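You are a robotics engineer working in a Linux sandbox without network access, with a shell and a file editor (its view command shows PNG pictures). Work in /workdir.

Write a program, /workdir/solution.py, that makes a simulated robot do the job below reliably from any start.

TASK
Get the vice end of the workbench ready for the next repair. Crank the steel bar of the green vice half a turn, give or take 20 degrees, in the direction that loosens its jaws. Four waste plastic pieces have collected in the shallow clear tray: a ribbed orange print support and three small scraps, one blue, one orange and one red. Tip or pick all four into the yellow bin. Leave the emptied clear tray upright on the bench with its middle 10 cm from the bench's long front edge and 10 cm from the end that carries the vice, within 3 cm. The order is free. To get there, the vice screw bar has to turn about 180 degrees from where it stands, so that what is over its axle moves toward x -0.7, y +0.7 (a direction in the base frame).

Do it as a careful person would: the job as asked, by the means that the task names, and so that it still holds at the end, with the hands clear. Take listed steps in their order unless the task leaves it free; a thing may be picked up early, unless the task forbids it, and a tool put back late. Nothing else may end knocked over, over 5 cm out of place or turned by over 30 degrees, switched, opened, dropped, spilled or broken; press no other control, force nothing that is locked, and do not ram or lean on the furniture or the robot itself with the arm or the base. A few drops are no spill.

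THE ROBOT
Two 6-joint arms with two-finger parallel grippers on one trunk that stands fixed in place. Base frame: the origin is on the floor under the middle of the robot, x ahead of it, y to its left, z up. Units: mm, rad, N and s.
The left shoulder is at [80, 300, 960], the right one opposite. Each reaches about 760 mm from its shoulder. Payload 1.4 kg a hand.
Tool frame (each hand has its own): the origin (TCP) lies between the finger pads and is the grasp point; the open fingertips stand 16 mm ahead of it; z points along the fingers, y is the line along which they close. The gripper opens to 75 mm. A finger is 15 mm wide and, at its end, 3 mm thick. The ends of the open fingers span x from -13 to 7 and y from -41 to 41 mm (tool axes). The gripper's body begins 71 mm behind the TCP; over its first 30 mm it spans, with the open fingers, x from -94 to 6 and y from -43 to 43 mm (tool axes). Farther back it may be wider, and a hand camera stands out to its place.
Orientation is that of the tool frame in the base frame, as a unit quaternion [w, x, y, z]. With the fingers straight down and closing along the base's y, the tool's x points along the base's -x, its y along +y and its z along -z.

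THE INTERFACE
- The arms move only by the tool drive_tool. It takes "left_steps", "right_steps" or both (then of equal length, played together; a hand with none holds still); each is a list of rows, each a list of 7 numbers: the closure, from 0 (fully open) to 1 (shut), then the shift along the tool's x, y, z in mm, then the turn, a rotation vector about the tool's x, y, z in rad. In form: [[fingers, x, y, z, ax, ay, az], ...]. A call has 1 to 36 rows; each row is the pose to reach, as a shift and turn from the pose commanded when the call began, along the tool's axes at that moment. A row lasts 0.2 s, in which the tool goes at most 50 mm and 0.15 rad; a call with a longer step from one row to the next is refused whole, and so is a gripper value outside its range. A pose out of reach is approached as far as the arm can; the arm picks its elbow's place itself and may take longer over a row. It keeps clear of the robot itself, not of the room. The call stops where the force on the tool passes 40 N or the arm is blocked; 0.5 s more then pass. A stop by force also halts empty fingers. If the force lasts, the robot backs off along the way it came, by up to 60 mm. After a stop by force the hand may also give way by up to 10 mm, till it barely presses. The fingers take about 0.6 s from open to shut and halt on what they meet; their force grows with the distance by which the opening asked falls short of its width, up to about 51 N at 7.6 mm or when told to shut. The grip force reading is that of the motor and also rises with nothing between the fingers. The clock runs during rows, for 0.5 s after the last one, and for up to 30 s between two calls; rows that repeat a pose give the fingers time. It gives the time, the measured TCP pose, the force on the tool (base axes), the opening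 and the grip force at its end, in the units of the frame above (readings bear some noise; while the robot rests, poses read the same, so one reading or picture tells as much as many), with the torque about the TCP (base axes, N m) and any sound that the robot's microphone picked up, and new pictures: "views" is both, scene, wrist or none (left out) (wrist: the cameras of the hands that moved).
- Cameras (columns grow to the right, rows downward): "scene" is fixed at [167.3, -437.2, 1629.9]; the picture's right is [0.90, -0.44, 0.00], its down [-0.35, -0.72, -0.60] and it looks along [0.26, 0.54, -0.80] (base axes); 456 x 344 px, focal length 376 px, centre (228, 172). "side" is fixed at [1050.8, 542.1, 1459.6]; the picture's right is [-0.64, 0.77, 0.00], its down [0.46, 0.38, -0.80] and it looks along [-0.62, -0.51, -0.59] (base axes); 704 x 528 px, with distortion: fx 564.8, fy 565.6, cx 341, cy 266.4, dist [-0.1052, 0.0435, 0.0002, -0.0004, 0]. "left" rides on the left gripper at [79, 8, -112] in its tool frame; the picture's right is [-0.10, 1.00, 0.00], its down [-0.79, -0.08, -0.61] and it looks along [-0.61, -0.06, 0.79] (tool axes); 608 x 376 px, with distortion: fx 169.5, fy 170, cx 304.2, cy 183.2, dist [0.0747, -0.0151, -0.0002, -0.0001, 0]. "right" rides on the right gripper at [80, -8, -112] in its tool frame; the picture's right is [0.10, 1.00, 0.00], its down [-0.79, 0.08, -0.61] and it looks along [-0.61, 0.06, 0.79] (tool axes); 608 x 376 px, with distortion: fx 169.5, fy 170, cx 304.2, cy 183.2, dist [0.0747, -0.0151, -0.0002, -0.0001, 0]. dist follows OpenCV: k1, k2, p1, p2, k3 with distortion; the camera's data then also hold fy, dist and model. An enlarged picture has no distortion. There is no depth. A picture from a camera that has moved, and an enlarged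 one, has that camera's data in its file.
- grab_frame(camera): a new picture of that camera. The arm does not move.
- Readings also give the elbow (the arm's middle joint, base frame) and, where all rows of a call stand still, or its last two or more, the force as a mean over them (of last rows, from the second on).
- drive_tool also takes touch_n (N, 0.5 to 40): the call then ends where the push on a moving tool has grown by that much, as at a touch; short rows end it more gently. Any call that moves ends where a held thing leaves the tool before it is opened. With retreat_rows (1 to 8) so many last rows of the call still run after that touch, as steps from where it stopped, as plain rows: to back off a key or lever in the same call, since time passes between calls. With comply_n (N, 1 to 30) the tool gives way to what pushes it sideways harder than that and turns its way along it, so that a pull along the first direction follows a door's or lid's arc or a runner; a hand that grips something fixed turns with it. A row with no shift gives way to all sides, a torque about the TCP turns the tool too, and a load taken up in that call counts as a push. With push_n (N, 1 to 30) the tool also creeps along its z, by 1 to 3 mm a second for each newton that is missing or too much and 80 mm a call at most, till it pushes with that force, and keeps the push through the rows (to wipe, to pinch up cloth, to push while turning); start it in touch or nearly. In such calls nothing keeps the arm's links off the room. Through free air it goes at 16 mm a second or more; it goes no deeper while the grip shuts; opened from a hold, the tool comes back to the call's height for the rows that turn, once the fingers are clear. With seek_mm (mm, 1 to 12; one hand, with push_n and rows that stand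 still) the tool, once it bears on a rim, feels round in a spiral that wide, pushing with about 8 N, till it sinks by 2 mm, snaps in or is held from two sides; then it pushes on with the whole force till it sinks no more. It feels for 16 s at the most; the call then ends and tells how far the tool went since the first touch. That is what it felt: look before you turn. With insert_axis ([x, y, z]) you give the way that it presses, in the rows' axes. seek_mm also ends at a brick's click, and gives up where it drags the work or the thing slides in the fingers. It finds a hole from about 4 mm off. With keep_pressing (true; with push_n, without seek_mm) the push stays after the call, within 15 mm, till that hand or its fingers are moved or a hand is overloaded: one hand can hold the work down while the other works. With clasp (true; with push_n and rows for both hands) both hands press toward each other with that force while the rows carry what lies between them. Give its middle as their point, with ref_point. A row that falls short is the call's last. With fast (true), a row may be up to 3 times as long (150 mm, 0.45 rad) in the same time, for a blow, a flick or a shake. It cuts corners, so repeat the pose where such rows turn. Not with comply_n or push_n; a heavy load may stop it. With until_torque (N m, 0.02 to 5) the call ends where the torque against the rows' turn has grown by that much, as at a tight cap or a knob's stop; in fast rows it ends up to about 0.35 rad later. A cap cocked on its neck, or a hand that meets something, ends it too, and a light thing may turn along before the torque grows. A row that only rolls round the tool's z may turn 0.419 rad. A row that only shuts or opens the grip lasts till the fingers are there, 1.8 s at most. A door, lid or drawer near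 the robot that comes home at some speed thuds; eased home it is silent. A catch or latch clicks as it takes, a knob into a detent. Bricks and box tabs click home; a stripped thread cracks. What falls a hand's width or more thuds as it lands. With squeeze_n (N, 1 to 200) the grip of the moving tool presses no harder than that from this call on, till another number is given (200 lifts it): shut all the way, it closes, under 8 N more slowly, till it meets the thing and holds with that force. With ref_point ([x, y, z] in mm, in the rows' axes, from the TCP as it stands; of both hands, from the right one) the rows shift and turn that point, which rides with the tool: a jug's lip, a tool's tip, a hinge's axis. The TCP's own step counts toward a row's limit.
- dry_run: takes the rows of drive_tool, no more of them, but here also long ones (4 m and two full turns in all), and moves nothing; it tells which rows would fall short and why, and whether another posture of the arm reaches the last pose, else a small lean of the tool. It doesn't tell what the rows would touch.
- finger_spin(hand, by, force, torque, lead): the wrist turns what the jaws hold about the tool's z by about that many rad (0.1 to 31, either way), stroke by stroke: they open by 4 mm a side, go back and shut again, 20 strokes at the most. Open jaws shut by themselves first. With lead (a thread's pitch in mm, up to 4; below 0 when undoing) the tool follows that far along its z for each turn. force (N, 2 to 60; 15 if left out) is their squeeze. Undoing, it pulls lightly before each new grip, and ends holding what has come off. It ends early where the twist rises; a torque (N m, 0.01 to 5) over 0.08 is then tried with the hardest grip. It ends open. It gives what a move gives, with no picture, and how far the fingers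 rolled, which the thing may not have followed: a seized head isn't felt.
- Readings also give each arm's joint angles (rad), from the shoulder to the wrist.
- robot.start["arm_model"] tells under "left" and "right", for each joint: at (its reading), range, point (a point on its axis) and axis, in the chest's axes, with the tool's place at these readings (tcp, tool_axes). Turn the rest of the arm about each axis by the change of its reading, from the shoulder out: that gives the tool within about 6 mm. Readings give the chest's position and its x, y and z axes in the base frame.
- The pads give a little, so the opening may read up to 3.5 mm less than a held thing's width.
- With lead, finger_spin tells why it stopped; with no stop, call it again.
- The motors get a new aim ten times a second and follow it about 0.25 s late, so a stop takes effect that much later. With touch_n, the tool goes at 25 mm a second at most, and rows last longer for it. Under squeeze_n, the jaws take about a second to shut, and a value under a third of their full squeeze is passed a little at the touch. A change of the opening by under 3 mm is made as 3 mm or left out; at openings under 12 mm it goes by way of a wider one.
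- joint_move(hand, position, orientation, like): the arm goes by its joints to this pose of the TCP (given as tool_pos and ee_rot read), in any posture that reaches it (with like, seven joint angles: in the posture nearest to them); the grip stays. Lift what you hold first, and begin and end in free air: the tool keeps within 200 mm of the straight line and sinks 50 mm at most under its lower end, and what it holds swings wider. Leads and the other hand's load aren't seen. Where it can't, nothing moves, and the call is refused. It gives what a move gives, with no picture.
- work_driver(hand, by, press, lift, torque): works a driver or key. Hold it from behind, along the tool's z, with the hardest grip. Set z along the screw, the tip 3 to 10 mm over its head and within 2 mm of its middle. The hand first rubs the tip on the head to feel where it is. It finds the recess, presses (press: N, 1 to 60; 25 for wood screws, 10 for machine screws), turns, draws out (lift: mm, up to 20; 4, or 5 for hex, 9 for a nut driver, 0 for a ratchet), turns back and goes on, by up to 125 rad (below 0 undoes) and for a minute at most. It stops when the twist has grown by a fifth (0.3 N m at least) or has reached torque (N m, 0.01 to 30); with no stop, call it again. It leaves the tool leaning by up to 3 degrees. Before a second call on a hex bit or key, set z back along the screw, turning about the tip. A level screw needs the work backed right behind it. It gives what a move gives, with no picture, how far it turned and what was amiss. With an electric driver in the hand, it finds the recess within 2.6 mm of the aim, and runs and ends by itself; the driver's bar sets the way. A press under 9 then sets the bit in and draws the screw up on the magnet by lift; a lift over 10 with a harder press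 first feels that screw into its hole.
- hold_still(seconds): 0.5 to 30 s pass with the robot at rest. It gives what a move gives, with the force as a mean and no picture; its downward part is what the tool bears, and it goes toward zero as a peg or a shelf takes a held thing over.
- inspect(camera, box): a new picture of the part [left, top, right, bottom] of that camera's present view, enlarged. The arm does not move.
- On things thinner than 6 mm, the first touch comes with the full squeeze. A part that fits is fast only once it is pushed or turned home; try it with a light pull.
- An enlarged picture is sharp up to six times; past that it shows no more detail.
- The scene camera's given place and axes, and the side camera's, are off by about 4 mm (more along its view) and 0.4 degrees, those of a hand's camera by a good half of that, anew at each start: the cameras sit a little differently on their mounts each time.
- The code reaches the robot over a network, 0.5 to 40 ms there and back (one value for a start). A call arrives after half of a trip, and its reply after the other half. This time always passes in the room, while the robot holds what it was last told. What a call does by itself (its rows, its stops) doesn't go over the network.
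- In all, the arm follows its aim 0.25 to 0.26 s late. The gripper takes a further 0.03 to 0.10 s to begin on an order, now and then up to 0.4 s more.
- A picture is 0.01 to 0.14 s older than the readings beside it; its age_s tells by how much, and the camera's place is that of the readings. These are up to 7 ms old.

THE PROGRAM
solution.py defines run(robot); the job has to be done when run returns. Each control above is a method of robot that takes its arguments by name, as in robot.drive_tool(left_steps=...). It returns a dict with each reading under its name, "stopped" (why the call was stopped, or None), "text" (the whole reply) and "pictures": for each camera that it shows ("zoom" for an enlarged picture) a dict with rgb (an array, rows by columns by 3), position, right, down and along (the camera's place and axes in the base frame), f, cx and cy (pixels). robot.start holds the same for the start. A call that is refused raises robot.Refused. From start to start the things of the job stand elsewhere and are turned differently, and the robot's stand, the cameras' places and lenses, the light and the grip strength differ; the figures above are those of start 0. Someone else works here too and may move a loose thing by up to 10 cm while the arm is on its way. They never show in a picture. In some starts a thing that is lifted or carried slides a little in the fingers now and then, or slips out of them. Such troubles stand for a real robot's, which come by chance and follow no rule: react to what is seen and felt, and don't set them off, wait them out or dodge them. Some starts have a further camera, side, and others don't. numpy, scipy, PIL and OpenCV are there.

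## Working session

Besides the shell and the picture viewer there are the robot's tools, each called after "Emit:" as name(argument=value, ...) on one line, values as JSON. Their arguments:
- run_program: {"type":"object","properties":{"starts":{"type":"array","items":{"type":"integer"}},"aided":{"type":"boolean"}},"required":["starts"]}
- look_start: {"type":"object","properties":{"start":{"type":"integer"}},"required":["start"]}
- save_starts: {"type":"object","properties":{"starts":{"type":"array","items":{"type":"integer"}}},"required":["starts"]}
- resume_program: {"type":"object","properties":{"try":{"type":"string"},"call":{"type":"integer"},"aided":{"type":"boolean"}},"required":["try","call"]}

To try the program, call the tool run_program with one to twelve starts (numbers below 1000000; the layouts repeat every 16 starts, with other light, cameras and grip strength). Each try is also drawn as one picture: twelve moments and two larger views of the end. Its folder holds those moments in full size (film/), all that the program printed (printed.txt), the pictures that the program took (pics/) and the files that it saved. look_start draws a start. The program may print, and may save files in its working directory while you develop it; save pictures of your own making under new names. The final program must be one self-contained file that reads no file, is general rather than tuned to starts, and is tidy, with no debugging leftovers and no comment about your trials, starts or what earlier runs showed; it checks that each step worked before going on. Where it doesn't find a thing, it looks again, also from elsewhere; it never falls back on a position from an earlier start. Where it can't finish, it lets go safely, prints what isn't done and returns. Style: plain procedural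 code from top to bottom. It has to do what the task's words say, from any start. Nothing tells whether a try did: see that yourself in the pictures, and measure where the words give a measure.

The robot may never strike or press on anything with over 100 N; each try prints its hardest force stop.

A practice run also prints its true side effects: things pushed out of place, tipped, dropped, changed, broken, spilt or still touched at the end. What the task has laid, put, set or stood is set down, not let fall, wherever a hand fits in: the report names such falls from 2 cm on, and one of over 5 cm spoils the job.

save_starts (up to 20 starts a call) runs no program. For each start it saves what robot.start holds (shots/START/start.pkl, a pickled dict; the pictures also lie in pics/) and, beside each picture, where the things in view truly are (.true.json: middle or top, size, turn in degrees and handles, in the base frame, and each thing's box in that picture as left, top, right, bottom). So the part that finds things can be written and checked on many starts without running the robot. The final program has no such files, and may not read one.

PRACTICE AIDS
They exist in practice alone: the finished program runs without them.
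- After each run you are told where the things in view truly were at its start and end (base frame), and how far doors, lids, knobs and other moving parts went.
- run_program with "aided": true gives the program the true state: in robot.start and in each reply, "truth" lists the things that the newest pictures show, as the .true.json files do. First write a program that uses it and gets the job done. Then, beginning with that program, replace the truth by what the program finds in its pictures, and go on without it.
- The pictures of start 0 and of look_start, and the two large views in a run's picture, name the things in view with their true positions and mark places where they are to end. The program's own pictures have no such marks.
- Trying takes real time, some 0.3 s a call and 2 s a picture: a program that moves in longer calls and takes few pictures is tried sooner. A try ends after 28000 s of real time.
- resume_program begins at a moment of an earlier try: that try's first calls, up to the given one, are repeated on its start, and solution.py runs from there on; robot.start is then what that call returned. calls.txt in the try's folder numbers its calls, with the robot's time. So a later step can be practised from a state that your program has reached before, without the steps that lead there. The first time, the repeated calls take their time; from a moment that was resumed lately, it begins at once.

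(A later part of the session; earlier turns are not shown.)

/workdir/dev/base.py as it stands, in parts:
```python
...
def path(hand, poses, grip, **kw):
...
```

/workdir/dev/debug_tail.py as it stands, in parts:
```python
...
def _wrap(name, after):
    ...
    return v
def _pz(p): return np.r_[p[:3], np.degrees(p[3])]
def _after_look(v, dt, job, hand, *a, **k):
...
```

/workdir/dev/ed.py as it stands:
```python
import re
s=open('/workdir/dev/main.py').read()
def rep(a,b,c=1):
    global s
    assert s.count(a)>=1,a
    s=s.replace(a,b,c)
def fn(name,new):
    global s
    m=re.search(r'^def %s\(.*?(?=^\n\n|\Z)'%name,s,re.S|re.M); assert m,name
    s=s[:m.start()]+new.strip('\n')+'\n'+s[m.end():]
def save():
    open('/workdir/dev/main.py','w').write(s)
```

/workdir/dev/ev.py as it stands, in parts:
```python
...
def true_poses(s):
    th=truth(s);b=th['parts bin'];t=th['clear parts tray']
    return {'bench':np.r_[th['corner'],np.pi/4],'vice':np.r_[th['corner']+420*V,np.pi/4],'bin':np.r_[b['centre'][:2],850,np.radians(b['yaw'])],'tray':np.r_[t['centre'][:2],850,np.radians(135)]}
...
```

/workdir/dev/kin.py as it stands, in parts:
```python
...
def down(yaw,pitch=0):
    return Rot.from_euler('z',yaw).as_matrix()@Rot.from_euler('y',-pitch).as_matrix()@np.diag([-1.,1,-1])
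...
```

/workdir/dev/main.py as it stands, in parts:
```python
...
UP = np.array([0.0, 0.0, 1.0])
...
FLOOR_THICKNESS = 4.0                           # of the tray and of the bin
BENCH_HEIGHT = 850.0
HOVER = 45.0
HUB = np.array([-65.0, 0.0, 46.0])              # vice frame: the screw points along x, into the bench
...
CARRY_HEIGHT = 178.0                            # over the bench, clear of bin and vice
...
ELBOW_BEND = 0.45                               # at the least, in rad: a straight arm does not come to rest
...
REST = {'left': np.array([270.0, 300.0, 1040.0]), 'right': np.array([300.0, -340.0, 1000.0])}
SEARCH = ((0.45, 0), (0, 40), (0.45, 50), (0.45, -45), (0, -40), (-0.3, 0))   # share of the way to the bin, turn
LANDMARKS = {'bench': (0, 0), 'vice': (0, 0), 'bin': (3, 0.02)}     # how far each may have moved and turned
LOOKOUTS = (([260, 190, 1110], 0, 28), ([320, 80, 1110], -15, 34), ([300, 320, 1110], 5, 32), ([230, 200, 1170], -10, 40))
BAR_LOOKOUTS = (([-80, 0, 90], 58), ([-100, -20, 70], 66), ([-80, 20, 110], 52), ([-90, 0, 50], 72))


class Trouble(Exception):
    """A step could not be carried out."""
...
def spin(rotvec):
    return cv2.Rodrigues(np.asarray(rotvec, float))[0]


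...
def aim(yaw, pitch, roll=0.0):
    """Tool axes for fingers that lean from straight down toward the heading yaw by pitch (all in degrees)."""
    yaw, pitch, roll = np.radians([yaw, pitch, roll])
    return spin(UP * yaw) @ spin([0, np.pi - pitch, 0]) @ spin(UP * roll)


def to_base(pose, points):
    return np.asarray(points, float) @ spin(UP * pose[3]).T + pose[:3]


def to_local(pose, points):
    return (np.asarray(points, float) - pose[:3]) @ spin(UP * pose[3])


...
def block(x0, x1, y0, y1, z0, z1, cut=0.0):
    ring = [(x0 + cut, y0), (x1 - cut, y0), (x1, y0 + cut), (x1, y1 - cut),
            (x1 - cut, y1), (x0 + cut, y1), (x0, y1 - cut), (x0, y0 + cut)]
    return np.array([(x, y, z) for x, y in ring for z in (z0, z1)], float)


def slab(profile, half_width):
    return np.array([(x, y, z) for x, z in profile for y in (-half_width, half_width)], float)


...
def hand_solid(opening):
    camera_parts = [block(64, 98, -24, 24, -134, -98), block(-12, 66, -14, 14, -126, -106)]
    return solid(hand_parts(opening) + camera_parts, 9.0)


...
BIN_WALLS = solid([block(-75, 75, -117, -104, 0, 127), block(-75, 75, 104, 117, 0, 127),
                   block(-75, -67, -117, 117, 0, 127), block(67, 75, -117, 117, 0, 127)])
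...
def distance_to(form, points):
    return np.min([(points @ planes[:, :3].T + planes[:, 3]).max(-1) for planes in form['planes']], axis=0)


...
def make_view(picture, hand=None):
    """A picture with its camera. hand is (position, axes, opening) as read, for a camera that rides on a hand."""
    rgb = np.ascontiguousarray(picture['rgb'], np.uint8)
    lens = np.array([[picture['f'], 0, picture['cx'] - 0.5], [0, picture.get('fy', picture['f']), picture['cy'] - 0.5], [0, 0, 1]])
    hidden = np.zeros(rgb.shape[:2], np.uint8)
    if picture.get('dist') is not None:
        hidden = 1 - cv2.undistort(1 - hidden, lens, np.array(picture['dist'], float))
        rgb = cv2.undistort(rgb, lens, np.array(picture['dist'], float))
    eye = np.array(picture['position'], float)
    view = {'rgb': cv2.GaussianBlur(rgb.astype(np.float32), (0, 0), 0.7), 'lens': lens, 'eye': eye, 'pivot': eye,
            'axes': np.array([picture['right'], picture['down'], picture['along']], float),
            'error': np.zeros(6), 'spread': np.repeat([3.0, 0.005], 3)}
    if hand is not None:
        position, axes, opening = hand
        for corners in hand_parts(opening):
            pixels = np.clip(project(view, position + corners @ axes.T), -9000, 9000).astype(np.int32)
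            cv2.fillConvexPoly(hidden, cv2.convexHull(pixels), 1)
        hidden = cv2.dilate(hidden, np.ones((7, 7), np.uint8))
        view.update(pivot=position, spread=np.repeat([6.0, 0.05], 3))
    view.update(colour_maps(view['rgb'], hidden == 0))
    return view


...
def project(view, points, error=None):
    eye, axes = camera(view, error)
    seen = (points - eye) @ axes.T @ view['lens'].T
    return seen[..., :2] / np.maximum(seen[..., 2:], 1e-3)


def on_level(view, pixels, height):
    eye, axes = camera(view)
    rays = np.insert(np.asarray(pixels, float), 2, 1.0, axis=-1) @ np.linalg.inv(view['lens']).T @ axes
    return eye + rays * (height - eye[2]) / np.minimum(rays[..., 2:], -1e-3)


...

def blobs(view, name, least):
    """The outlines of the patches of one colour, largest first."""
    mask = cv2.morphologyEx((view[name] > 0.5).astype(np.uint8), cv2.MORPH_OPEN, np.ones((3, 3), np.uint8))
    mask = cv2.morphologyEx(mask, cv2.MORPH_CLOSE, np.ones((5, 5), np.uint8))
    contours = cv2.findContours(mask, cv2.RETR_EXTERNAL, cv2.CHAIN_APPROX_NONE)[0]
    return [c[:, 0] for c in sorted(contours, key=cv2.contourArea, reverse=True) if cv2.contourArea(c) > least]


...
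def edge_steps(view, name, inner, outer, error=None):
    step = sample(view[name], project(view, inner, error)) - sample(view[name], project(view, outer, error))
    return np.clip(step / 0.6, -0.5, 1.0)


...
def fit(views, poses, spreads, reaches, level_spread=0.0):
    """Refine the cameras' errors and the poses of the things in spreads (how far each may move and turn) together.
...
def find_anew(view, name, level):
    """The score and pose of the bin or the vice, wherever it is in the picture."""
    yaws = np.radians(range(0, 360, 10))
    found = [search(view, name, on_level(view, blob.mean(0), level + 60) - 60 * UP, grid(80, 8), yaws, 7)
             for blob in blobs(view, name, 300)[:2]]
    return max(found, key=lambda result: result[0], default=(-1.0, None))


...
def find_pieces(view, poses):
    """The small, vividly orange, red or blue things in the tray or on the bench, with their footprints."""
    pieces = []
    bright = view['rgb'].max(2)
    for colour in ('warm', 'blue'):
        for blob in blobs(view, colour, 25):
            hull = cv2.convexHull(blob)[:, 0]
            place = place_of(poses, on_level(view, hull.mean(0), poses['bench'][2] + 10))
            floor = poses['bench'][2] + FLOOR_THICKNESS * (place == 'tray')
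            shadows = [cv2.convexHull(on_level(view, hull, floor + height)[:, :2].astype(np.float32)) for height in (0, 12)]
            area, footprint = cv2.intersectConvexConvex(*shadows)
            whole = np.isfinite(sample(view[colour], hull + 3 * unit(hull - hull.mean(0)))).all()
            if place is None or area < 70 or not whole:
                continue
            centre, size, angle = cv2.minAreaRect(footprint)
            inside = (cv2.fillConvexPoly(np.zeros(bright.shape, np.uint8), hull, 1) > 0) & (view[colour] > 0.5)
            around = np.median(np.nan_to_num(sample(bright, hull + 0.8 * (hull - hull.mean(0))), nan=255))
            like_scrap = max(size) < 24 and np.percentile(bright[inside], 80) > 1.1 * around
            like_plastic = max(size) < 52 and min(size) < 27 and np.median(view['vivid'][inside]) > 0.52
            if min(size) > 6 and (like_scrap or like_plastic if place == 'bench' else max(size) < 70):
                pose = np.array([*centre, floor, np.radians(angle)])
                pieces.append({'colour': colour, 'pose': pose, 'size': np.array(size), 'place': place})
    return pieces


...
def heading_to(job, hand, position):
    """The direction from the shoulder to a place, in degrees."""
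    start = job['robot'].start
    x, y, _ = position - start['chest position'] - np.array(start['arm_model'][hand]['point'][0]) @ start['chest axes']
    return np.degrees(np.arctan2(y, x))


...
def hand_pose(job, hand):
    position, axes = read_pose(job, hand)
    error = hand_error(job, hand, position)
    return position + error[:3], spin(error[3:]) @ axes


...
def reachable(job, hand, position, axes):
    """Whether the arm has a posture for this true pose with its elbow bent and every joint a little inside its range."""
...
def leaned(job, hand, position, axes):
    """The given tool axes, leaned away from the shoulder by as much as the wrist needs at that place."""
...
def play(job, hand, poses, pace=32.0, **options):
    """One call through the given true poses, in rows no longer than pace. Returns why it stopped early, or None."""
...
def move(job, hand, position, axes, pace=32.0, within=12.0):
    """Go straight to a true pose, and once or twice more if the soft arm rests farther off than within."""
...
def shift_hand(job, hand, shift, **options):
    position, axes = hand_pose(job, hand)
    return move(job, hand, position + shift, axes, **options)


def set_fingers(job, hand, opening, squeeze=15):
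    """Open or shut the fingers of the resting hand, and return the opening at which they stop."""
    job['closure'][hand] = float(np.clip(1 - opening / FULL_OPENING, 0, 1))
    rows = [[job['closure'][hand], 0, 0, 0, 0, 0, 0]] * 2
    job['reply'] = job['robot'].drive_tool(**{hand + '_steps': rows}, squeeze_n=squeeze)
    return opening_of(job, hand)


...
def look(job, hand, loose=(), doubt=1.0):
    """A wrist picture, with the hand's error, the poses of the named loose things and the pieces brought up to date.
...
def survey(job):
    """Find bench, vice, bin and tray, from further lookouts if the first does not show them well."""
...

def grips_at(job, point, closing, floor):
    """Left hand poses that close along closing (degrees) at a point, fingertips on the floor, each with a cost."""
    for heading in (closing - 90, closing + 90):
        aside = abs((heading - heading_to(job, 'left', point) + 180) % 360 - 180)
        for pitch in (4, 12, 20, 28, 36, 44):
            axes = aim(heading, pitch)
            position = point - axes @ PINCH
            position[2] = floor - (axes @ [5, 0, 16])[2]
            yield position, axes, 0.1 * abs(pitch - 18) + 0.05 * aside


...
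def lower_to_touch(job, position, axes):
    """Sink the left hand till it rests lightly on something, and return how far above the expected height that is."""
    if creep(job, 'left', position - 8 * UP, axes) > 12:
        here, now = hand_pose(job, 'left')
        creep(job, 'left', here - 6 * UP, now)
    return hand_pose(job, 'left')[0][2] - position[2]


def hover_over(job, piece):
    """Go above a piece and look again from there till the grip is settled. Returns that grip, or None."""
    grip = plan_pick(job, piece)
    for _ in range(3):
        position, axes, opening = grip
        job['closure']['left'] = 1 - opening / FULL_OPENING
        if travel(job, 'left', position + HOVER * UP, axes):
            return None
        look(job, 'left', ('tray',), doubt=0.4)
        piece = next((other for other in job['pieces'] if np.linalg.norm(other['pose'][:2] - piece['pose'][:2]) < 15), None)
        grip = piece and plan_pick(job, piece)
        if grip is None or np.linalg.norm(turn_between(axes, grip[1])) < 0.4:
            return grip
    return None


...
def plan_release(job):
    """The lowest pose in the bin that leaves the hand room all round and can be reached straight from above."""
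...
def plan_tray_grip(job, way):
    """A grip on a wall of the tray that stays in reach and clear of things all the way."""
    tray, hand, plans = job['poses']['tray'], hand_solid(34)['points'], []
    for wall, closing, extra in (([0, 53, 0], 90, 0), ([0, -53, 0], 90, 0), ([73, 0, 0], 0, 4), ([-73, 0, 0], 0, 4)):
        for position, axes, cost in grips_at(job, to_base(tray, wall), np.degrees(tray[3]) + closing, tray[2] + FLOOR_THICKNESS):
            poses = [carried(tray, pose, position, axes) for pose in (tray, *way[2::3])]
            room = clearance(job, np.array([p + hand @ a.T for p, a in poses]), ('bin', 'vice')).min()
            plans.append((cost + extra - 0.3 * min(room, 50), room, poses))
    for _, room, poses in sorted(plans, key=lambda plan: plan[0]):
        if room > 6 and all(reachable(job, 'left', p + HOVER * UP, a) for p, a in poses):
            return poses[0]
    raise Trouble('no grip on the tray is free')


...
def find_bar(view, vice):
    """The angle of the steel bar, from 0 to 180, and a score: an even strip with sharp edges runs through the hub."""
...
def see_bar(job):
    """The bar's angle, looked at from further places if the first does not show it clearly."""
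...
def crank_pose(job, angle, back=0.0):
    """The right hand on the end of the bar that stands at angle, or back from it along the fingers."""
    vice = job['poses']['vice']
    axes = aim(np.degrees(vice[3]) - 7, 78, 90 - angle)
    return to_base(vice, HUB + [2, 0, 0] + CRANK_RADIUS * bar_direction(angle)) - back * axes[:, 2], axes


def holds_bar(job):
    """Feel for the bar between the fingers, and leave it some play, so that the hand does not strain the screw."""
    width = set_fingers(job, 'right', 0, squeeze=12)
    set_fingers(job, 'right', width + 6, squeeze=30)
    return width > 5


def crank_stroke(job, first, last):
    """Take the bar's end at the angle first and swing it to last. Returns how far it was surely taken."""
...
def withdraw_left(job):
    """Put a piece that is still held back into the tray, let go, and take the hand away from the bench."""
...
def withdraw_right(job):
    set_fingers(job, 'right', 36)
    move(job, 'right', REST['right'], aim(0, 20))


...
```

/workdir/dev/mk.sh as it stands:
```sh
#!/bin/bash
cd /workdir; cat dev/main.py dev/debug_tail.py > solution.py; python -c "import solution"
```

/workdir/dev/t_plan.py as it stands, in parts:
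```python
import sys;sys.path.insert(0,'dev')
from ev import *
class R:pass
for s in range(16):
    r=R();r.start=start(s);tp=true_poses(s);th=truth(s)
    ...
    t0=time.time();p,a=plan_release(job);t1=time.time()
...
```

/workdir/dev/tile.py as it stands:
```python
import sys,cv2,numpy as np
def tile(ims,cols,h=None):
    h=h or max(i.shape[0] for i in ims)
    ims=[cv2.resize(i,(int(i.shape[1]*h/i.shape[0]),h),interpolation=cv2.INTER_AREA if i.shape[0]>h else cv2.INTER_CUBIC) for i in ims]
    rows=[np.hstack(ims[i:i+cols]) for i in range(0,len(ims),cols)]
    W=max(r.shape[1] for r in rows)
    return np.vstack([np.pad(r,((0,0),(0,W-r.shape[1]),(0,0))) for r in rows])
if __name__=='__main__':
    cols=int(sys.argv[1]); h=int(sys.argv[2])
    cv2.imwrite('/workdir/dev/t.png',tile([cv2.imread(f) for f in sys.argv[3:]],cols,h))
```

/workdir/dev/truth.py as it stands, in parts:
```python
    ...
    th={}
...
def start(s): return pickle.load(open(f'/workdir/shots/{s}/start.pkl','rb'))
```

```bash
cd /workdir/dev && python - <<'E'
import ed
ed.fn('plan_release','''def plan_release(job):
    """The lowest pose over the bin's floor that leaves the hand room all round and can be reached from above."""
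    pose = job['poses']['bin']
    hand = np.vstack([hand_solid(34)['points'], block(-26, 20, -12, 12, 0, 24)])
    spots = to_base(pose, [(x, y, 0) for x in (-32, -16, 0, 16, 32) for y in range(-72, 73, 18)])
    heading, plans = heading_to(job, 'left', pose[:3]), []
    farther = (spots - pose[:3]) @ spin(UP * np.radians(heading))[:, 0]
    for pitch in (12, 24, 36, 48, 60, 72):
        for roll in range(-90, 91, 30):
            axes = aim(heading, pitch, roll)
            turned = hand @ axes.T
            for height in range(60, 166, 15):
                points = spots[:, None] + height * UP + turned[turned[:, 2] < max(155 - height, 0)]
                room = distance_to(BIN_WALLS, to_local(pose, points)).min(1)
                costs = np.where(room > 17, height - np.minimum(room, 30) + 0.1 * abs(roll), np.inf)
                for best in {np.argmin(costs + weight * farther) for weight in (0.02, 1.0)}:
                    plans.append((costs[best], spots[best] + height * UP, axes))
    for cost, position, axes in sorted(plans, key=lambda plan: plan[0]):
        above = np.append(position[:2], pose[2] + CARRY_HEIGHT)
        if np.isfinite(cost) and reachable(job, 'left', above, axes) and reachable(job, 'left', position, axes):
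            return position, axes
    raise Trouble('the inside of the bin is out of reach')
''')
ed.save()
E
cd /workdir; cat > dev/t_rel.py <<'E'
import sys;sys.path.insert(0,'dev')
from ev import *
import main
class R:pass
pit=lambda a:int(round(np.degrees(np.arccos(-a[2,2]))))
rng=np.random.default_rng(1)
for s in range(16):
    r=R();r.start=start(s);out=[];T=[]
    for k in range(4):
        tp=true_poses(s);err=np.zeros(6)
        job={'robot':r,'reply':r.start,'poses':tp,'error':dict.fromkeys(('left','right'),(0,err))}
        h=np.radians(heading_to(job,'left',tp['bin'][:3]))
        if k: job['error']['left']=(0,rng.normal(size=6)*np.repeat([6,.05],3))
        if k>=2: tp['bin']=tp['bin']+np.r_[50*(k-1)*np.cos(h),50*(k-1)*np.sin(h),0,rng.uniform(-.3,.3)]
        t0=time.time()
        try:
            p,a=plan_release(job); o='%s p%d'%(np.round(to_local(tp['bin'],p)).astype(int),pit(a))
        except Trouble: o='FAIL'
        T.append(time.time()-t0)
        try:
            pos=np.append(tp['bin'][:2],850)+spin(UP*h)@[-70,0,213];o+=' l%d'%pit(leaned(job,'left',pos,aim(np.degrees(h),20)))
        except Trouble: o+=' LOOKFAIL'
        out.append(o)
    print(s,np.round(true_poses(s)['bin'][:2]),' | '.join(out),'%.1fs'%max(T))
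E
python dev/t_rel.py
```

```text
0 [640. 303.] [-16   0 120] p48 l36 | [  0   0 105] p36 l36 | [ 16 -54 135] p48 l48 | [  0 -54 150] p60 l56 1.8s
1 [561. 343.] [  0 -36 105] p24 l24 | [  0 -36 105] p36 l28 | [-16  18 105] p36 l28 | [ 16 -36 120] p48 l44 1.2s
2 [629. 272.] [  0   0 105] p48 l36 | [  0   0 105] p48 l36 | [-16   0 120] p48 l44 | [-16  36 150] p60 l56 1.6s
3 [588. 327.] [ 0  0 90] p36 l28 | [ 0  0 90] p36 l28 | [  0   0 120] p48 l36 | [  0   0 135] p60 l48 1.5s
4 [556. 362.] [ 0  0 90] p24 l24 | [  0 -18  90] p24 l20 | [ 16 -18  90] p36 l28 | [ 16   0 120] p48 l44 1.2s
5 [617. 333.] [  0 -18 120] p48 l32 | [  0 -18 120] p48 l32 | [  0 -36 135] p60 l44 | [  0 -36 135] p60 l52 1.4s
6 [571. 234.] [  0  18 105] p36 l24 | [-16  36  90] p24 l20 | [  0  36 120] p48 l40 | [  0 -36 135] p60 l48 1.3s
7 [549. 196.] [  0 -36  90] p24 l24 | [  0 -36  90] p24 l24 | [-16  18 105] p36 l28 | [  0 -36 120] p48 l40 1.3s
8 [585. 388.] [  0  18 105] p36 l28 | [  0  18 105] p36 l28 | [  0  36 120] p48 l36 | [  0  36 135] p60 l48 1.4s
9 [542. 346.] [  0 -18  90] p24 l20 | [ 0  0 75] p24 l20 | [ 16 -36 120] p36 l32 | [  0 -36 120] p48 l44 1.2s
10 [617. 346.] [  0 -18 105] p48 l32 | [  0 -18 105] p48 l36 | [-16   0 120] p48 l44 | [-16   0 135] p60 l56 1.4s
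11 [609. 275.] [  0 -36 120] p36 l32 | [  0   0 120] p48 l36 | [  0 -36 120] p48 l44 | [  0 -36 135] p60 l52 1.5s
12 [563. 363.] [  0 -36 105] p24 l24 | [  0 -36 105] p24 l20 | [ 16  18 105] p48 l36 | [ 16  18 105] p48 l44 1.0s
13 [571. 346.] [ 0  0 90] p36 l24 | [ 0  0 90] p36 l28 | [  0   0 120] p48 l36 | [  0  36 120] p48 l40 1.2s
14 [576. 296.] [ 0 18 90] p36 l24 | [ 0 18 90] p36 l28 | [ 16  18 105] p48 l40 | [ 16   0 120] p48 l40 1.2s
15 [600. 296.] [ 16 -18  90] p36 l32 | [ 16 -18  90] p36 l32 | [  0  54 120] p36 l40 | [  0  36 135] p60 l52 1.5s
```

```bash
cd /workdir/dev && python - <<'E'
import ed
ed.rep("for pitch in (12, 24, 36, 48, 60, 72):\n        for roll","for pitch in (12, 24, 36, 48, 60):\n        for roll")
ed.save()
E
cat > exp_bar.py <<'E'


def run(robot):
    job = {'robot': robot, 'reply': robot.start, 'poses': {}, 'pieces': [], 'closure': {'left': 0.6, 'right': 0.5},
           'error': dict.fromkeys(('left', 'right'), (0.0, np.zeros(6)))}
    move(job, 'left', np.array([280.0, 310.0, 980.0]), aim(0, 10))
    survey(job)
    withdraw_left(job)
    move(job, 'right', REST['right'], aim(0, 20))
    now = see_bar(job)
    now = (now + 90) % 180 - 90
    for goal in (25, 50, 75, 90, 110, 135, 160):
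        crank_stroke(job, now, goal + 2)
        out = []
        vice = job['poses']['vice']
        for offset, pitch in BAR_LOOKOUTS:
            position = to_base(vice, HUB + offset)
            move(job, 'right', position, leaned(job, 'right', position, aim(np.degrees(vice[3]) - 5, pitch)))
            angle, score = find_bar(look(job, 'right', doubt=2.0), vice)
            out.append((int(angle), round(float(score), 2)))
        print(goal, out)
        now = goal
    withdraw_right(job)
    for e in _LOG:
        e['error'] = e.pop('view')['error']
    _pickle.dump(_LOG, open('log.pkl', 'wb'))
E
cd ..; cat dev/main.py dev/debug_tail.py dev/exp_bar.py > solution.py
```

```text
(no output)
```

Emit:
run_program(starts=[85,86])

```text
start 85: the program ran to its end; ended at 240 s after 193 calls; force stops 0; side effects: none; picture: runs/018_start85/film.png
truly, at the start (base frame, mm): vice screw bar middle [562.0, -159.0, 896.0], turned to -0.0 degrees (shut 0.0, open 200.0); failed print scrap middle [556.0, 76.0, 860.0], turned 135.0 degrees; parts bin middle [617.0, 333.0, 912.0], turned -7.0 degrees; failed print scrap middle [514.0, 118.0, 860.0], turned 135.0 degrees; snapped print support middle [484.0, 88.0, 862.0], turned 135.0 degrees; failed print scrap middle [525.0, 45.0, 860.0], turned 135.0 degrees; clear parts tray middle [520.0, 81.0, 862.0], turned 135.0 degrees; workbench top [1018.0, 481.0, 850.0], turned 135.0 degrees; bench light switch middle [423.0, 270.0, 780.0], turned to 12.0 degrees (shut -12.0, open 12.0); vice jaw middle [615.0, -106.0, 920.0], slid to -0.0 (shut 0.0, open 80.0); printed gear middle [742.0, 212.0, 854.0], turned 135.0 degrees; felt applicator middle [728.0, 120.0, 872.0], turned 145.0 degrees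; small bolt middle [823.0, 299.0, 854.0], turned -25.0 degrees; failed print scrap middle [817.0, -276.0, 860.0], turned -150.0 degrees; scrap tray middle [841.0, -276.0, 870.0], turned 135.0 degrees
truly, at the end (base frame, mm): vice screw bar middle [560.0, -161.0, 896.0], turned to 160.0 degrees (shut 0.0, open 200.0); failed print scrap middle [556.0, 76.0, 860.0], turned 135.0 degrees; parts bin middle [617.0, 333.0, 912.0], turned -7.0 degrees; failed print scrap middle [514.0, 118.0, 860.0], turned 135.0 degrees; snapped print support middle [484.0, 88.0, 862.0], turned 135.0 degrees; failed print scrap middle [525.0, 45.0, 860.0], turned 135.0 degrees; clear parts tray middle [520.0, 81.0, 862.0], turned 135.0 degrees; workbench top [1018.0, 481.0, 850.0], turned 135.0 degrees; bench light switch middle [423.0, 270.0, 780.0], turned to 12.0 degrees (shut -12.0, open 12.0); vice jaw middle [613.0, -108.0, 920.0], slid to 2.7 (shut 0.0, open 80.0)
truly, parts that move: vice screw bar turns from 0 (shut) to 200 (open) degrees: -0 at the start, -0 to 160 on the way, 160 at the end; bench light switch turns from -12 (shut) to 12 (open) degrees: 12 at the start, 12 to 12 on the way, 12 at the end; vice jaw slides from 0 (shut) to 80 (open) mm: -0 at the start, -0 to 2.7 on the way, 2.7 at the end; spray bottle trigger turns from 0 (shut) to 20 (open) degrees: -0 at the start, -0 to -0 on the way, -0 at the end
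25 [(24, 0.29), (24, 0.34), (23, 0.31), (25, 0.41)]
50 [(50, 0.29), (50, 0.33), (50, 0.26), (50, 0.36)]
75 [(76, 0.29), (76, 0.28), (76, 0.34), (76, 0.21)]
90 [(91, 0.26), (91, 0.3), (91, 0.32), (91, 0.32)]
110 [(110, 0.22), (110, 0.21), (110, 0.23), (110, 0.24)]
135 [(135, 0.32), (134, 0.17), (134, 0.29), (135, 0.25)]
160 [(160, 0.35), (159, 0.32), (160, 0.51), (160, 0.38)]

start 86: the program ran to its end; ended at 234 s after 186 calls; force stops 0; side effects: none; picture: runs/018_start86/film.png
truly, at the start (base frame, mm): vice screw bar middle [527.0, -265.0, 896.0], turned to -0.0 degrees (shut 0.0, open 200.0); failed print scrap middle [521.0, -30.0, 860.0], turned 135.0 degrees; parts bin middle [571.0, 234.0, 912.0], turned -2.0 degrees; failed print scrap middle [479.0, 12.0, 860.0], turned 135.0 degrees; snapped print support middle [449.0, -18.0, 862.0], turned 135.0 degrees; failed print scrap middle [490.0, -62.0, 860.0], turned 135.0 degrees; clear parts tray middle [484.0, -25.0, 862.0], turned 135.0 degrees; workbench top [983.0, 375.0, 850.0], turned 135.0 degrees; bench light switch middle [388.0, 164.0, 780.0], turned to 12.0 degrees (shut -12.0, open 12.0); vice jaw middle [580.0, -212.0, 920.0], slid to -0.0 (shut 0.0, open 80.0); printed gear middle [707.0, 106.0, 854.0], turned 135.0 degrees; failed print scrap middle [782.0, -382.0, 860.0], turned -150.0 degrees; small bolt middle [788.0, 193.0, 854.0], turned -25.0 degrees; felt applicator middle [693.0, 14.0, 872.0], turned 145.0 degrees; scrap tray middle [806.0, -382.0, 870.0], turned 135.0 degrees; spray bottle middle [820.0, -255.0, 985.0], turned -135.0 degrees
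truly, at the end (base frame, mm): vice screw bar middle [525.0, -267.0, 896.0], turned to 160.1 degrees (shut 0.0, open 200.0); failed print scrap middle [521.0, -30.0, 860.0], turned 135.0 degrees; parts bin middle [571.0, 234.0, 912.0], turned -2.0 degrees; failed print scrap middle [479.0, 12.0, 860.0], turned 135.0 degrees; snapped print support middle [449.0, -18.0, 862.0], turned 135.0 degrees; failed print scrap middle [490.0, -62.0, 860.0], turned 135.0 degrees; clear parts tray middle [484.0, -25.0, 862.0], turned 135.0 degrees; workbench top [983.0, 375.0, 850.0], turned 135.0 degrees; vice jaw middle [578.0, -214.0, 920.0], slid to 2.7 (shut 0.0, open 80.0); bench light switch middle [388.0, 164.0, 780.0], turned to 12.0 degrees (shut -12.0, open 12.0)
truly, parts that move: vice screw bar turns from 0 (shut) to 200 (open) degrees: -0 at the start, -0 to 160.1 on the way, 160.1 at the end; bench light switch turns from -12 (shut) to 12 (open) degrees: 12 at the start, 12 to 12 on the way, 12 at the end; vice jaw slides from 0 (shut) to 80 (open) mm: -0 at the start, -0 to 2.7 on the way, 2.7 at the end; spray bottle trigger turns from 0 (shut) to 20 (open) degrees: -0 at the start, -0 to -0 on the way, -0 at the end
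25 [(25, 0.31), (26, 0.14), (25, 0.31), (27, 0.29)]
50 [(51, 0.15), (51, 0.37), (51, 0.2), (51, 0.47)]
75 [(76, 0.29), (76, 0.29), (76, 0.4), (76, 0.25)]
90 [(91, 0.33), (90, 0.34), (90, 0.33), (90, 0.31)]
110 [(109, 0.22), (109, 0.23), (109, 0.27), (109, 0.2)]
135 [(133, 0.24), (133, 0.15), (133, 0.19), (133, 0.17)]
160 [(160, 0.45), (160, 0.29), (160, 0.47), (160, 0.42)]
```

```bash
cd /workdir && awk 'length>120{print NR": "$0}' dev/main.py; grep -n "shares'\]\|shift_hand" dev/main.py; python - <<'E'
import ast,re
src=open('/workdir/dev/main.py').read();t=ast.parse(src)
names=[n.name for n in t.body if isinstance(n,(ast.FunctionDef,ast.ClassDef))]+[x.id for n in t.body if isinstance(n,ast.Assign) for x in n.targets]
print('once only:',[n for n in names if len(re.findall(r'\b'+n+r'\b',src))<2])
for f in [n for n in t.body if isinstance(n,ast.FunctionDef)]:
    st={x.id for x in ast.walk(f) if isinstance(x,ast.Name) and isinstance(x.ctx,ast.Store)}|{a.arg for a in f.args.args}
    ld={x.id for x in ast.walk(f) if isinstance(x,ast.Name) and isinstance(x.ctx,ast.Load)}
    if st-ld-{'_'}: print(f.name,st-ld-{'_'})
E
```

```text
29: LOOKOUTS = (([260, 190, 1110], 0, 28), ([320, 80, 1110], -15, 34), ([300, 320, 1110], 5, 32), ([230, 200, 1170], -10, 40))
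116:     'vice': solid([block(1, 129, -84.5, 84.5, 0, 13, 13), block(20, 122, -39, 39, 5, 68.5), block(-17.5, 34, -71, 71, 97, 124),
183:     wood = valid & (grey > 70) & (warm > 0.03) & (warm < 0.3) & (sunny > 0.08) & (sunny < np.minimum(0.42, 0.17 + 1.6 * warm))
203:     lens = np.array([[picture['f'], 0, picture['cx'] - 0.5], [0, picture.get('fy', picture['f']), picture['cy'] - 0.5], [0, 0, 1]])
280:         steps = edge_steps(view, name, *(to_base(pose, points + side * gap * outward) + shifts[:, None] for side in (-1, 1)))
296:     errors = [view['error'] + np.append(np.zeros(3), axes.T @ (a, b, c)) for a in steps for b in steps for c in steps[::2]]
392:     """'tray' or 'bench' for a point that lies in the tray or on the working end of the bench outside the bin, else None."""
409:             shadows = [cv2.convexHull(on_level(view, hull, floor + height)[:, :2].astype(np.float32)) for height in (0, 12)]
440:     """The shift and turn from a hand's reading to its true pose: as its camera showed last, turned along with the arm."""
461:     """Whether the arm has a posture for this true pose with its elbow bent and every joint a little inside its range."""
481:             return bend > np.sin(ELBOW_BEND) and (angles > limits[:, 0] + 0.05).all() and (angles < limits[:, 1] - 0.05).all()
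522:     """Go slowly to a pose and return how far short of it the hand rests: the soft arm trails where it meets something."""
624:         poses = {name: max(find_anew(view, name, BENCH_HEIGHT), guess, key=lambda found: found[0])[1] for name, guess in guesses.items()}
674:     """Grips that close at turn (degrees) to the piece's own axes: (cost, room for the fingers, position, axes, opening)."""
685:         for centred, axes, cost in grips_at(job, piece['pose'][:3], np.degrees(piece['pose'][3]) + turn, piece['pose'][2]):
696:     """The reachable grip that leaves the fingers most room, square to the piece if possible: (position, axes, opening)."""
722:         piece = next((other for other in job['pieces'] if np.linalg.norm(other['pose'][:2] - piece['pose'][:2]) < 15), None)
736:     there = not move(job, 'left', position + (HOVER - 8) * UP, axes, pace=4, within=5) and lower_to_touch(job, position, axes) < 13
775:         corners = project(view, to_base(job['poses']['bin'], block(-72 - margin, 72 + margin, -115 - margin, 115 + margin, 0, 125)))
776:         areas.append(cv2.fillConvexPoly(np.zeros(view['bin'].shape, np.uint8), cv2.convexHull(corners.astype(np.int32)), 1) > 0)
829:         raise Trouble(f'{len(wanted)} of the four pieces were not set into the bin; one that slipped may have fallen in')
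872:         for position, axes, cost in grips_at(job, to_base(tray, wall), np.degrees(tray[3]) + closing, tray[2] + FLOOR_THICKNESS):
894:     there = not move(job, 'left', position + HOVER * UP, axes, pace=4, within=5) and lower_to_touch(job, position, axes) < 13
985:             if play(job, 'right', [crank_pose(job, angle) for angle in np.linspace(reached, stop, 11)[1:]]) or not holds_bar(job):
527:def shift_hand(job, hand, shift, **options):
609:    poses, view['shares'] = fit([view], poses, spreads, (8, 4, 3))
739:    shift_hand(job, 'left', HOVER * UP, pace=12, within=20)
903:    shift_hand(job, 'left', HOVER * UP, pace=12, within=20)
989:    shift_hand(job, 'right', -55 * hand_pose(job, 'right')[1][:, 2], pace=12)
once only: ['run']
```

```bash
cd /workdir/dev && cp main.py main_v4.py && python - <<'E'
import ed
r=ed.rep
r("LOOKOUTS = (([260, 190, 1110], 0, 28), ([320, 80, 1110], -15, 34), ([300, 320, 1110], 5, 32), ([230, 200, 1170], -10, 40))\n",
  "LOOKOUTS = (([260, 190, 1110], 0, 28), ([320, 80, 1110], -15, 34),  # place, heading and pitch of the left hand\n"
  "            ([300, 320, 1110], 5, 32), ([230, 200, 1170], -10, 40))\n")
r("BAR_LOOKOUTS = (([-80, 0, 90], 58), ([-100, -20, 70], 66), ([-80, 20, 110], 52), ([-90, 0, 50], 72))\n",
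  "BAR_LOOKOUTS = (([-80, 0, 90], 58), ([-100, -20, 70], 66),          # place from the hub and pitch of the right hand\n"
  "                ([-80, 20, 110], 52), ([-90, 0, 50], 72))\n")
r("SEARCH = ((0.45, 0), (0, 40), (0.45, 50), (0.45, -45), (0, -40), (-0.3, 0))   # share of the way to the bin, turn\n",
  "SEARCH = ((0.45, 0), (0, 40), (0.45, 50), (0.45, -45),              # share of the way from tray to bin, and turn\n"
  "          (0, -40), (-0.3, 0))\n")
r("block(20, 122, -39, 39, 5, 68.5), block(-17.5, 34, -71, 71, 97, 124),\n                   slab([(20, 50), (65.5, 68.5), (44, 124), (20, 124)], 39),",
  "block(20, 122, -39, 39, 5, 68.5),\n                   block(-17.5, 34, -71, 71, 97, 124), slab([(20, 50), (65.5, 68.5), (44, 124), (20, 124)], 39),")
r("    wood = valid & (grey > 70) & (warm > 0.03) & (warm < 0.3) & (sunny > 0.08) & (sunny < np.minimum(0.42, 0.17 + 1.6 * warm))\n",
  "    wood = valid & (grey > 70) & (warm > 0.03) & (warm < 0.3)\n    wood &= (sunny > 0.08) & (sunny < np.minimum(0.42, 0.17 + 1.6 * warm))\n")
r("    lens = np.array([[picture['f'], 0, picture['cx'] - 0.5], [0, picture.get('fy', picture['f']), picture['cy'] - 0.5], [0, 0, 1]])\n",
  "    fx, fy = picture['f'], picture.get('fy', picture['f'])\n    lens = np.array([[fx, 0, picture['cx'] - 0.5], [0, fy, picture['cy'] - 0.5], [0, 0, 1]])\n")
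r("        steps = edge_steps(view, name, *(to_base(pose, points + side * gap * outward) + shifts[:, None] for side in (-1, 1)))\n",
  "        inner, outer = (to_base(pose, points + side * gap * outward) + shifts[:, None] for side in (-1, 1))\n        steps = edge_steps(view, name, inner, outer)\n")
r("    errors = [view['error'] + np.append(np.zeros(3), axes.T @ (a, b, c)) for a in steps for b in steps for c in steps[::2]]\n",
  "    errors = [view['error'] + np.append(np.zeros(3), axes.T @ (a, b, c))\n              for a in steps for b in steps for c in steps[::2]]\n")
r("""'tray' or 'bench' for a point that lies in the tray or on the working end of the bench outside the bin, else None.""",
  """'tray' for a point in the tray, 'bench' for one on the working end of the bench outside the bin, else None.""")
r("            shadows = [cv2.convexHull(on_level(view, hull, floor + height)[:, :2].astype(np.float32)) for height in (0, 12)]\n",
  "            shadows = [cv2.convexHull(np.float32(on_level(view, hull, floor + height)[:, :2])) for height in (0, 12)]\n")
r("The shift and turn from a hand's reading to its true pose: as its camera showed last, turned along with the arm.",
  "The shift and turn from a hand's reading to its true pose: as its camera showed last, turned with the arm.")
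r("Whether the arm has a posture for this true pose with its elbow bent and every joint a little inside its range.",
  "Whether the arm has a posture for this true pose with its elbow bent and every joint well inside its range.")
r("            return bend > np.sin(ELBOW_BEND) and (angles > limits[:, 0] + 0.05).all() and (angles < limits[:, 1] - 0.05).all()\n",
  "            return bend > np.sin(ELBOW_BEND) and np.minimum(angles - limits[:, 0], limits[:, 1] - angles).min() > 0.05\n")
r("Go slowly to a pose and return how far short of it the hand rests: the soft arm trails where it meets something.",
  "Go slowly to a pose and return how far short of it the hand rests: the soft arm trails where it meets things.")
r("        poses = {name: max(find_anew(view, name, BENCH_HEIGHT), guess, key=lambda found: found[0])[1] for name, guess in guesses.items()}\n",
  "        poses = {name: max(find_anew(view, name, BENCH_HEIGHT), guess, key=lambda found: found[0])[1]\n                 for name, guess in guesses.items()}\n")
r("Grips that close at turn (degrees) to the piece's own axes: (cost, room for the fingers, position, axes, opening).",
  "Grips that close at turn (degrees) to the piece's own axes: (cost, finger room, position, axes, opening).")
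r("        for centred, axes, cost in grips_at(job, piece['pose'][:3], np.degrees(piece['pose'][3]) + turn, piece['pose'][2]):\n",
  "        for centred, axes, cost in grips_at(job, piece['pose'][:3], np.degrees(piece['pose'][3]) + turn):\n")
r("def grips_at(job, point, closing, floor):\n    \"\"\"Left hand poses that close along closing (degrees) at a point, fingertips on the floor, each with a cost.\"\"\"",
  "def grips_at(job, point, closing):\n    \"\"\"Left hand poses that close along closing (degrees) with the fingertips down at a point, each with a cost.\"\"\"")
r("            position[2] = floor - (axes @ [5, 0, 16])[2]\n","            position[2] = point[2] - (axes @ [5, 0, 16])[2]\n")
r("        for position, axes, cost in grips_at(job, to_base(tray, wall), np.degrees(tray[3]) + closing, tray[2] + FLOOR_THICKNESS):\n",
  "        for position, axes, cost in grips_at(job, to_base(tray, wall) + FLOOR_THICKNESS * UP, yaw + closing):\n")
r("    tray, hand, plans = job['poses']['tray'], hand_solid(34)['points'], []\n","    tray, hand, plans = job['poses']['tray'], hand_solid(34)['points'], []\n    yaw = np.degrees(tray[3])\n")
r("The reachable grip that leaves the fingers most room, square to the piece if possible: (position, axes, opening).",
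  "The reachable grip with most room for the fingers, square to the piece if possible: (position, axes, opening).")
r("        piece = next((other for other in job['pieces'] if np.linalg.norm(other['pose'][:2] - piece['pose'][:2]) < 15), None)\n",
  "        spot = piece['pose'][:2]\n        piece = next((other for other in job['pieces'] if np.linalg.norm(other['pose'][:2] - spot) < 15), None)\n")
r("    there = not move(job, 'left', position + (HOVER - 8) * UP, axes, pace=4, within=5) and lower_to_touch(job, position, axes) < 13\n    if there and set_fingers(job, 'left', 0) < 6:",
  "    if reach_down(job, position, axes, HOVER - 8) and set_fingers(job, 'left', 0) < 6:")
r("    there = not move(job, 'left', position + HOVER * UP, axes, pace=4, within=5) and lower_to_touch(job, position, axes) < 13\n    if there and set_fingers(job, 'left', 0, squeeze=30) > 0.8:",
  "    if reach_down(job, position, axes, HOVER) and set_fingers(job, 'left', 0, squeeze=30) > 0.8:")
r("def hover_over(job, piece):", '''def reach_down(job, position, axes, height):
    """Settle at height over a grip and sink to it. Returns whether the fingertips got all the way down."""
    stopped = move(job, 'left', position + height * UP, axes, pace=4, within=5)
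    return not stopped and lower_to_touch(job, position, axes) < 13


def hover_over(job, piece):''')
r("""        corners = project(view, to_base(job['poses']['bin'], block(-72 - margin, 72 + margin, -115 - margin, 115 + margin, 0, 125)))
        areas.append(cv2.fillConvexPoly(np.zeros(view['bin'].shape, np.uint8), cv2.convexHull(corners.astype(np.int32)), 1) > 0)
""","""        corners = to_base(job['poses']['bin'], block(-72 - margin, 72 + margin, -115 - margin, 115 + margin, 0, 125))
        areas.append(covered(view['bin'].shape, project(view, corners)))
""")
r("def blobs(view, name, least):",'''def covered(shape, pixels):
    """A mask of the convex hull of the given pixels."""
    hull = cv2.convexHull(np.clip(pixels, -9000, 9000).astype(np.int32))
    return cv2.fillConvexPoly(np.zeros(shape, np.uint8), hull, 1) > 0


def blobs(view, name, least):''')
r("""            pixels = np.clip(project(view, position + corners @ axes.T), -9000, 9000).astype(np.int32)
            cv2.fillConvexPoly(hidden, cv2.convexHull(pixels), 1)
""","""            hidden |= covered(hidden.shape, project(view, position + corners @ axes.T))
""")
r("            inside = (cv2.fillConvexPoly(np.zeros(bright.shape, np.uint8), hull, 1) > 0) & (view[colour] > 0.5)\n",
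  "            inside = covered(bright.shape, hull) & (view[colour] > 0.5)\n")
r("f'{len(wanted)} of the four pieces were not set into the bin; one that slipped may have fallen in'","f'{len(wanted)} of the four pieces were not set into the bin; one that slipped may lie in it'")
r("            if play(job, 'right', [crank_pose(job, angle) for angle in np.linspace(reached, stop, 11)[1:]]) or not holds_bar(job):\n",
  "            arc = [crank_pose(job, angle) for angle in np.linspace(reached, stop, 11)[1:]]\n            if play(job, 'right', arc) or not holds_bar(job):\n")
r("    poses, view['shares'] = fit([view], poses, spreads, (8, 4, 3))\n","    poses, _ = fit([view], poses, spreads, (8, 4, 3))\n")
ed.fn('shift_hand','''def back_off(job, hand, shift, within):
    position, axes = hand_pose(job, hand)
    move(job, hand, position + shift, axes, pace=12, within=within)
''')
r("shift_hand(job, 'left', HOVER * UP, pace=12, within=20)","back_off(job, 'left', HOVER * UP, within=20)",2)
r("shift_hand(job, 'right', -55 * hand_pose(job, 'right')[1][:, 2], pace=12)","back_off(job, 'right', -55 * hand_pose(job, 'right')[1][:, 2], within=12)")
ed.save()
E
python - <<'E'
s=open('/workdir/dev/debug_tail.py').read()
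s=s.replace("def _pz(p)","""_wrap('fit', lambda r, dt, views, *a, **k: views[0].update(shares=r[1]))
def _pz(p)""",1)
open('/workdir/dev/debug_tail.py','w').write(s)
E
cd ..; awk 'length>120{print NR": "$0}' dev/main.py; sed -n 1,40p dev/main.py; python dev/t_plan.py | head -4
```

```text
"""Empty the clear tray into the yellow bin, park the tray and crank the vice open by half a turn.

Every position comes from the cameras: outlines of simple solid models are fitted to the pictures. The same fit
tells how far each hand truly lies from its reading, and all moves are corrected by that.
A pose of a thing is [x, y, z, yaw] in the base frame; lengths are in mm.
"""
import cv2
import numpy as np
from scipy.ndimage import map_coordinates
from scipy.spatial import ConvexHull
from scipy.spatial.transform import Rotation

UP = np.array([0.0, 0.0, 1.0])
WASTE = ('warm', 'warm', 'warm', 'blue')        # warm stands for orange and red
TRAY_GOAL = np.array([100.0, -100.0, 0.0])      # bench frame: x along the front edge, -y along the vice end
FLOOR_THICKNESS = 4.0                           # of the tray and of the bin
BENCH_HEIGHT = 850.0
HOVER = 45.0
HUB = np.array([-65.0, 0.0, 46.0])              # vice frame: the screw points along x, into the bench
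CRANK_RADIUS = 60.0
CARRY_HEIGHT = 178.0                            # over the bench, clear of bin and vice
FULL_OPENING = 75.0
ELBOW_BEND = 0.45                               # at the least, in rad: a straight arm does not come to rest
PINCH = np.array([-3.0, 0.0, 10.0])             # tool frame: where the fingertips hold a low thing
WRIST_BOX = [114, 0, 494, 235]                  # the part of a wrist picture that the hand leaves free
REST = {'left': np.array([270.0, 300.0, 1040.0]), 'right': np.array([300.0, -340.0, 1000.0])}
SEARCH = ((0.45, 0), (0, 40), (0.45, 50), (0.45, -45),              # share of the way from tray to bin, and turn
          (0, -40), (-0.3, 0))
LANDMARKS = {'bench': (0, 0), 'vice': (0, 0), 'bin': (3, 0.02)}     # how far each may have moved and turned
LOOKOUTS = (([260, 190, 1110], 0, 28), ([320, 80, 1110], -15, 34),  # place, heading and pitch of the left hand
            ([300, 320, 1110], 5, 32), ([230, 200, 1170], -10, 40))
BAR_LOOKOUTS = (([-80, 0, 90], 58), ([-100, -20, 70], 66),          # place from the hub and pitch of the right hand
                ([-80, 20, 110], 52), ([-90, 0, 50], 72))


class Trouble(Exception):
    """A step could not be carried out."""


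# ---------------------------------------------------------------- geometry
0 [-16.   0. 120.] 48 1.2s [(28, 34), (20, 38), (20, 36), (20, 38)] 1.0s [ 100. -100.    0.] 135 94 [ 6.2 53.  20.7] 20 0.3s [200] [200]
1 [ -0. -36. 105.] 24 0.8s [(20, 34), (20, 38), (20, 36), (20, 38)] 0.9s [ 100. -100.    0.] 135 36 [ 6.2 53.  20.7] 20 0.3s [200] [200]
2 [  0.   0. 105.] 48 0.8s [(36, 34), (28, 38), (20, 36), (20, 38)] 0.9s [ 100. -100.    0.] 135 144 [ 6.2 53.  20.7] 20 0.3s [200] [200]
3 [ 0.  0. 90.] 36 0.7s [(28, 34), (20, 38), (20, 36), (20, 38)] 1.0s [ 100. -100.    0.] 135 60 [ 6.2 53.  20.7] 20 0.3s [200] [200]
```

```bash
cd /workdir && bash dev/mk.sh && python -c "import solution" && cat dev/sm.py
```

```text
"""short summary of logged runs"""
import sys,glob,re
for a in sys.argv[1:]:
  for d in sorted(glob.glob(f'/workdir/runs/{a}*')):
    out=[];lt=lb=None
    for l in open(d+'/notes.txt'):
        if l.startswith('LOOK'):
            n=l.split()[1]
            b,t=[[float(x) for x in m.split()] for m in re.search(r'bin \[(.*?)\] tray \[(.*?)\]',l).groups()]
            if lt is None or abs(t[0]-lt[0])+abs(t[1]-lt[1])>9: out.append('T%s(%.0f,%.0f,%.0f)'%(n,t[0],t[1],t[3]));lt=t
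            if lb is None or abs(b[0]-lb[0])+abs(b[1]-lb[1])>9: out.append('B%s(%.0f,%.0f,%.0f)'%(n,b[0],b[1],b[3]));lb=b
        elif l.startswith('DROP'): out.append('DROP')
        elif l.startswith('yellow_b'): out.append('y%.0f'%(100*float(l.split()[2])))
        elif l.startswith('pick ->'): out.append('p'+l.split()[2][0])
        elif l.startswith('put_in_bin'): out.append('b'+l.split()[2][0])
        elif l.startswith('lower_to'): out.append('%.0f'%float(l.split()[2]))
        elif l.startswith('find_bar'): out.append('bar'+re.search(r'\((\d+)',l).group(1))
        elif 'stopped' in l: out.append('STOP[%s]'%l[l.index('stopped'):][:70].strip())
        elif 'Error' in l or 'Trouble' in l: out.append(l.strip()[:90])
    print(d.split('/')[-1],*out)
```

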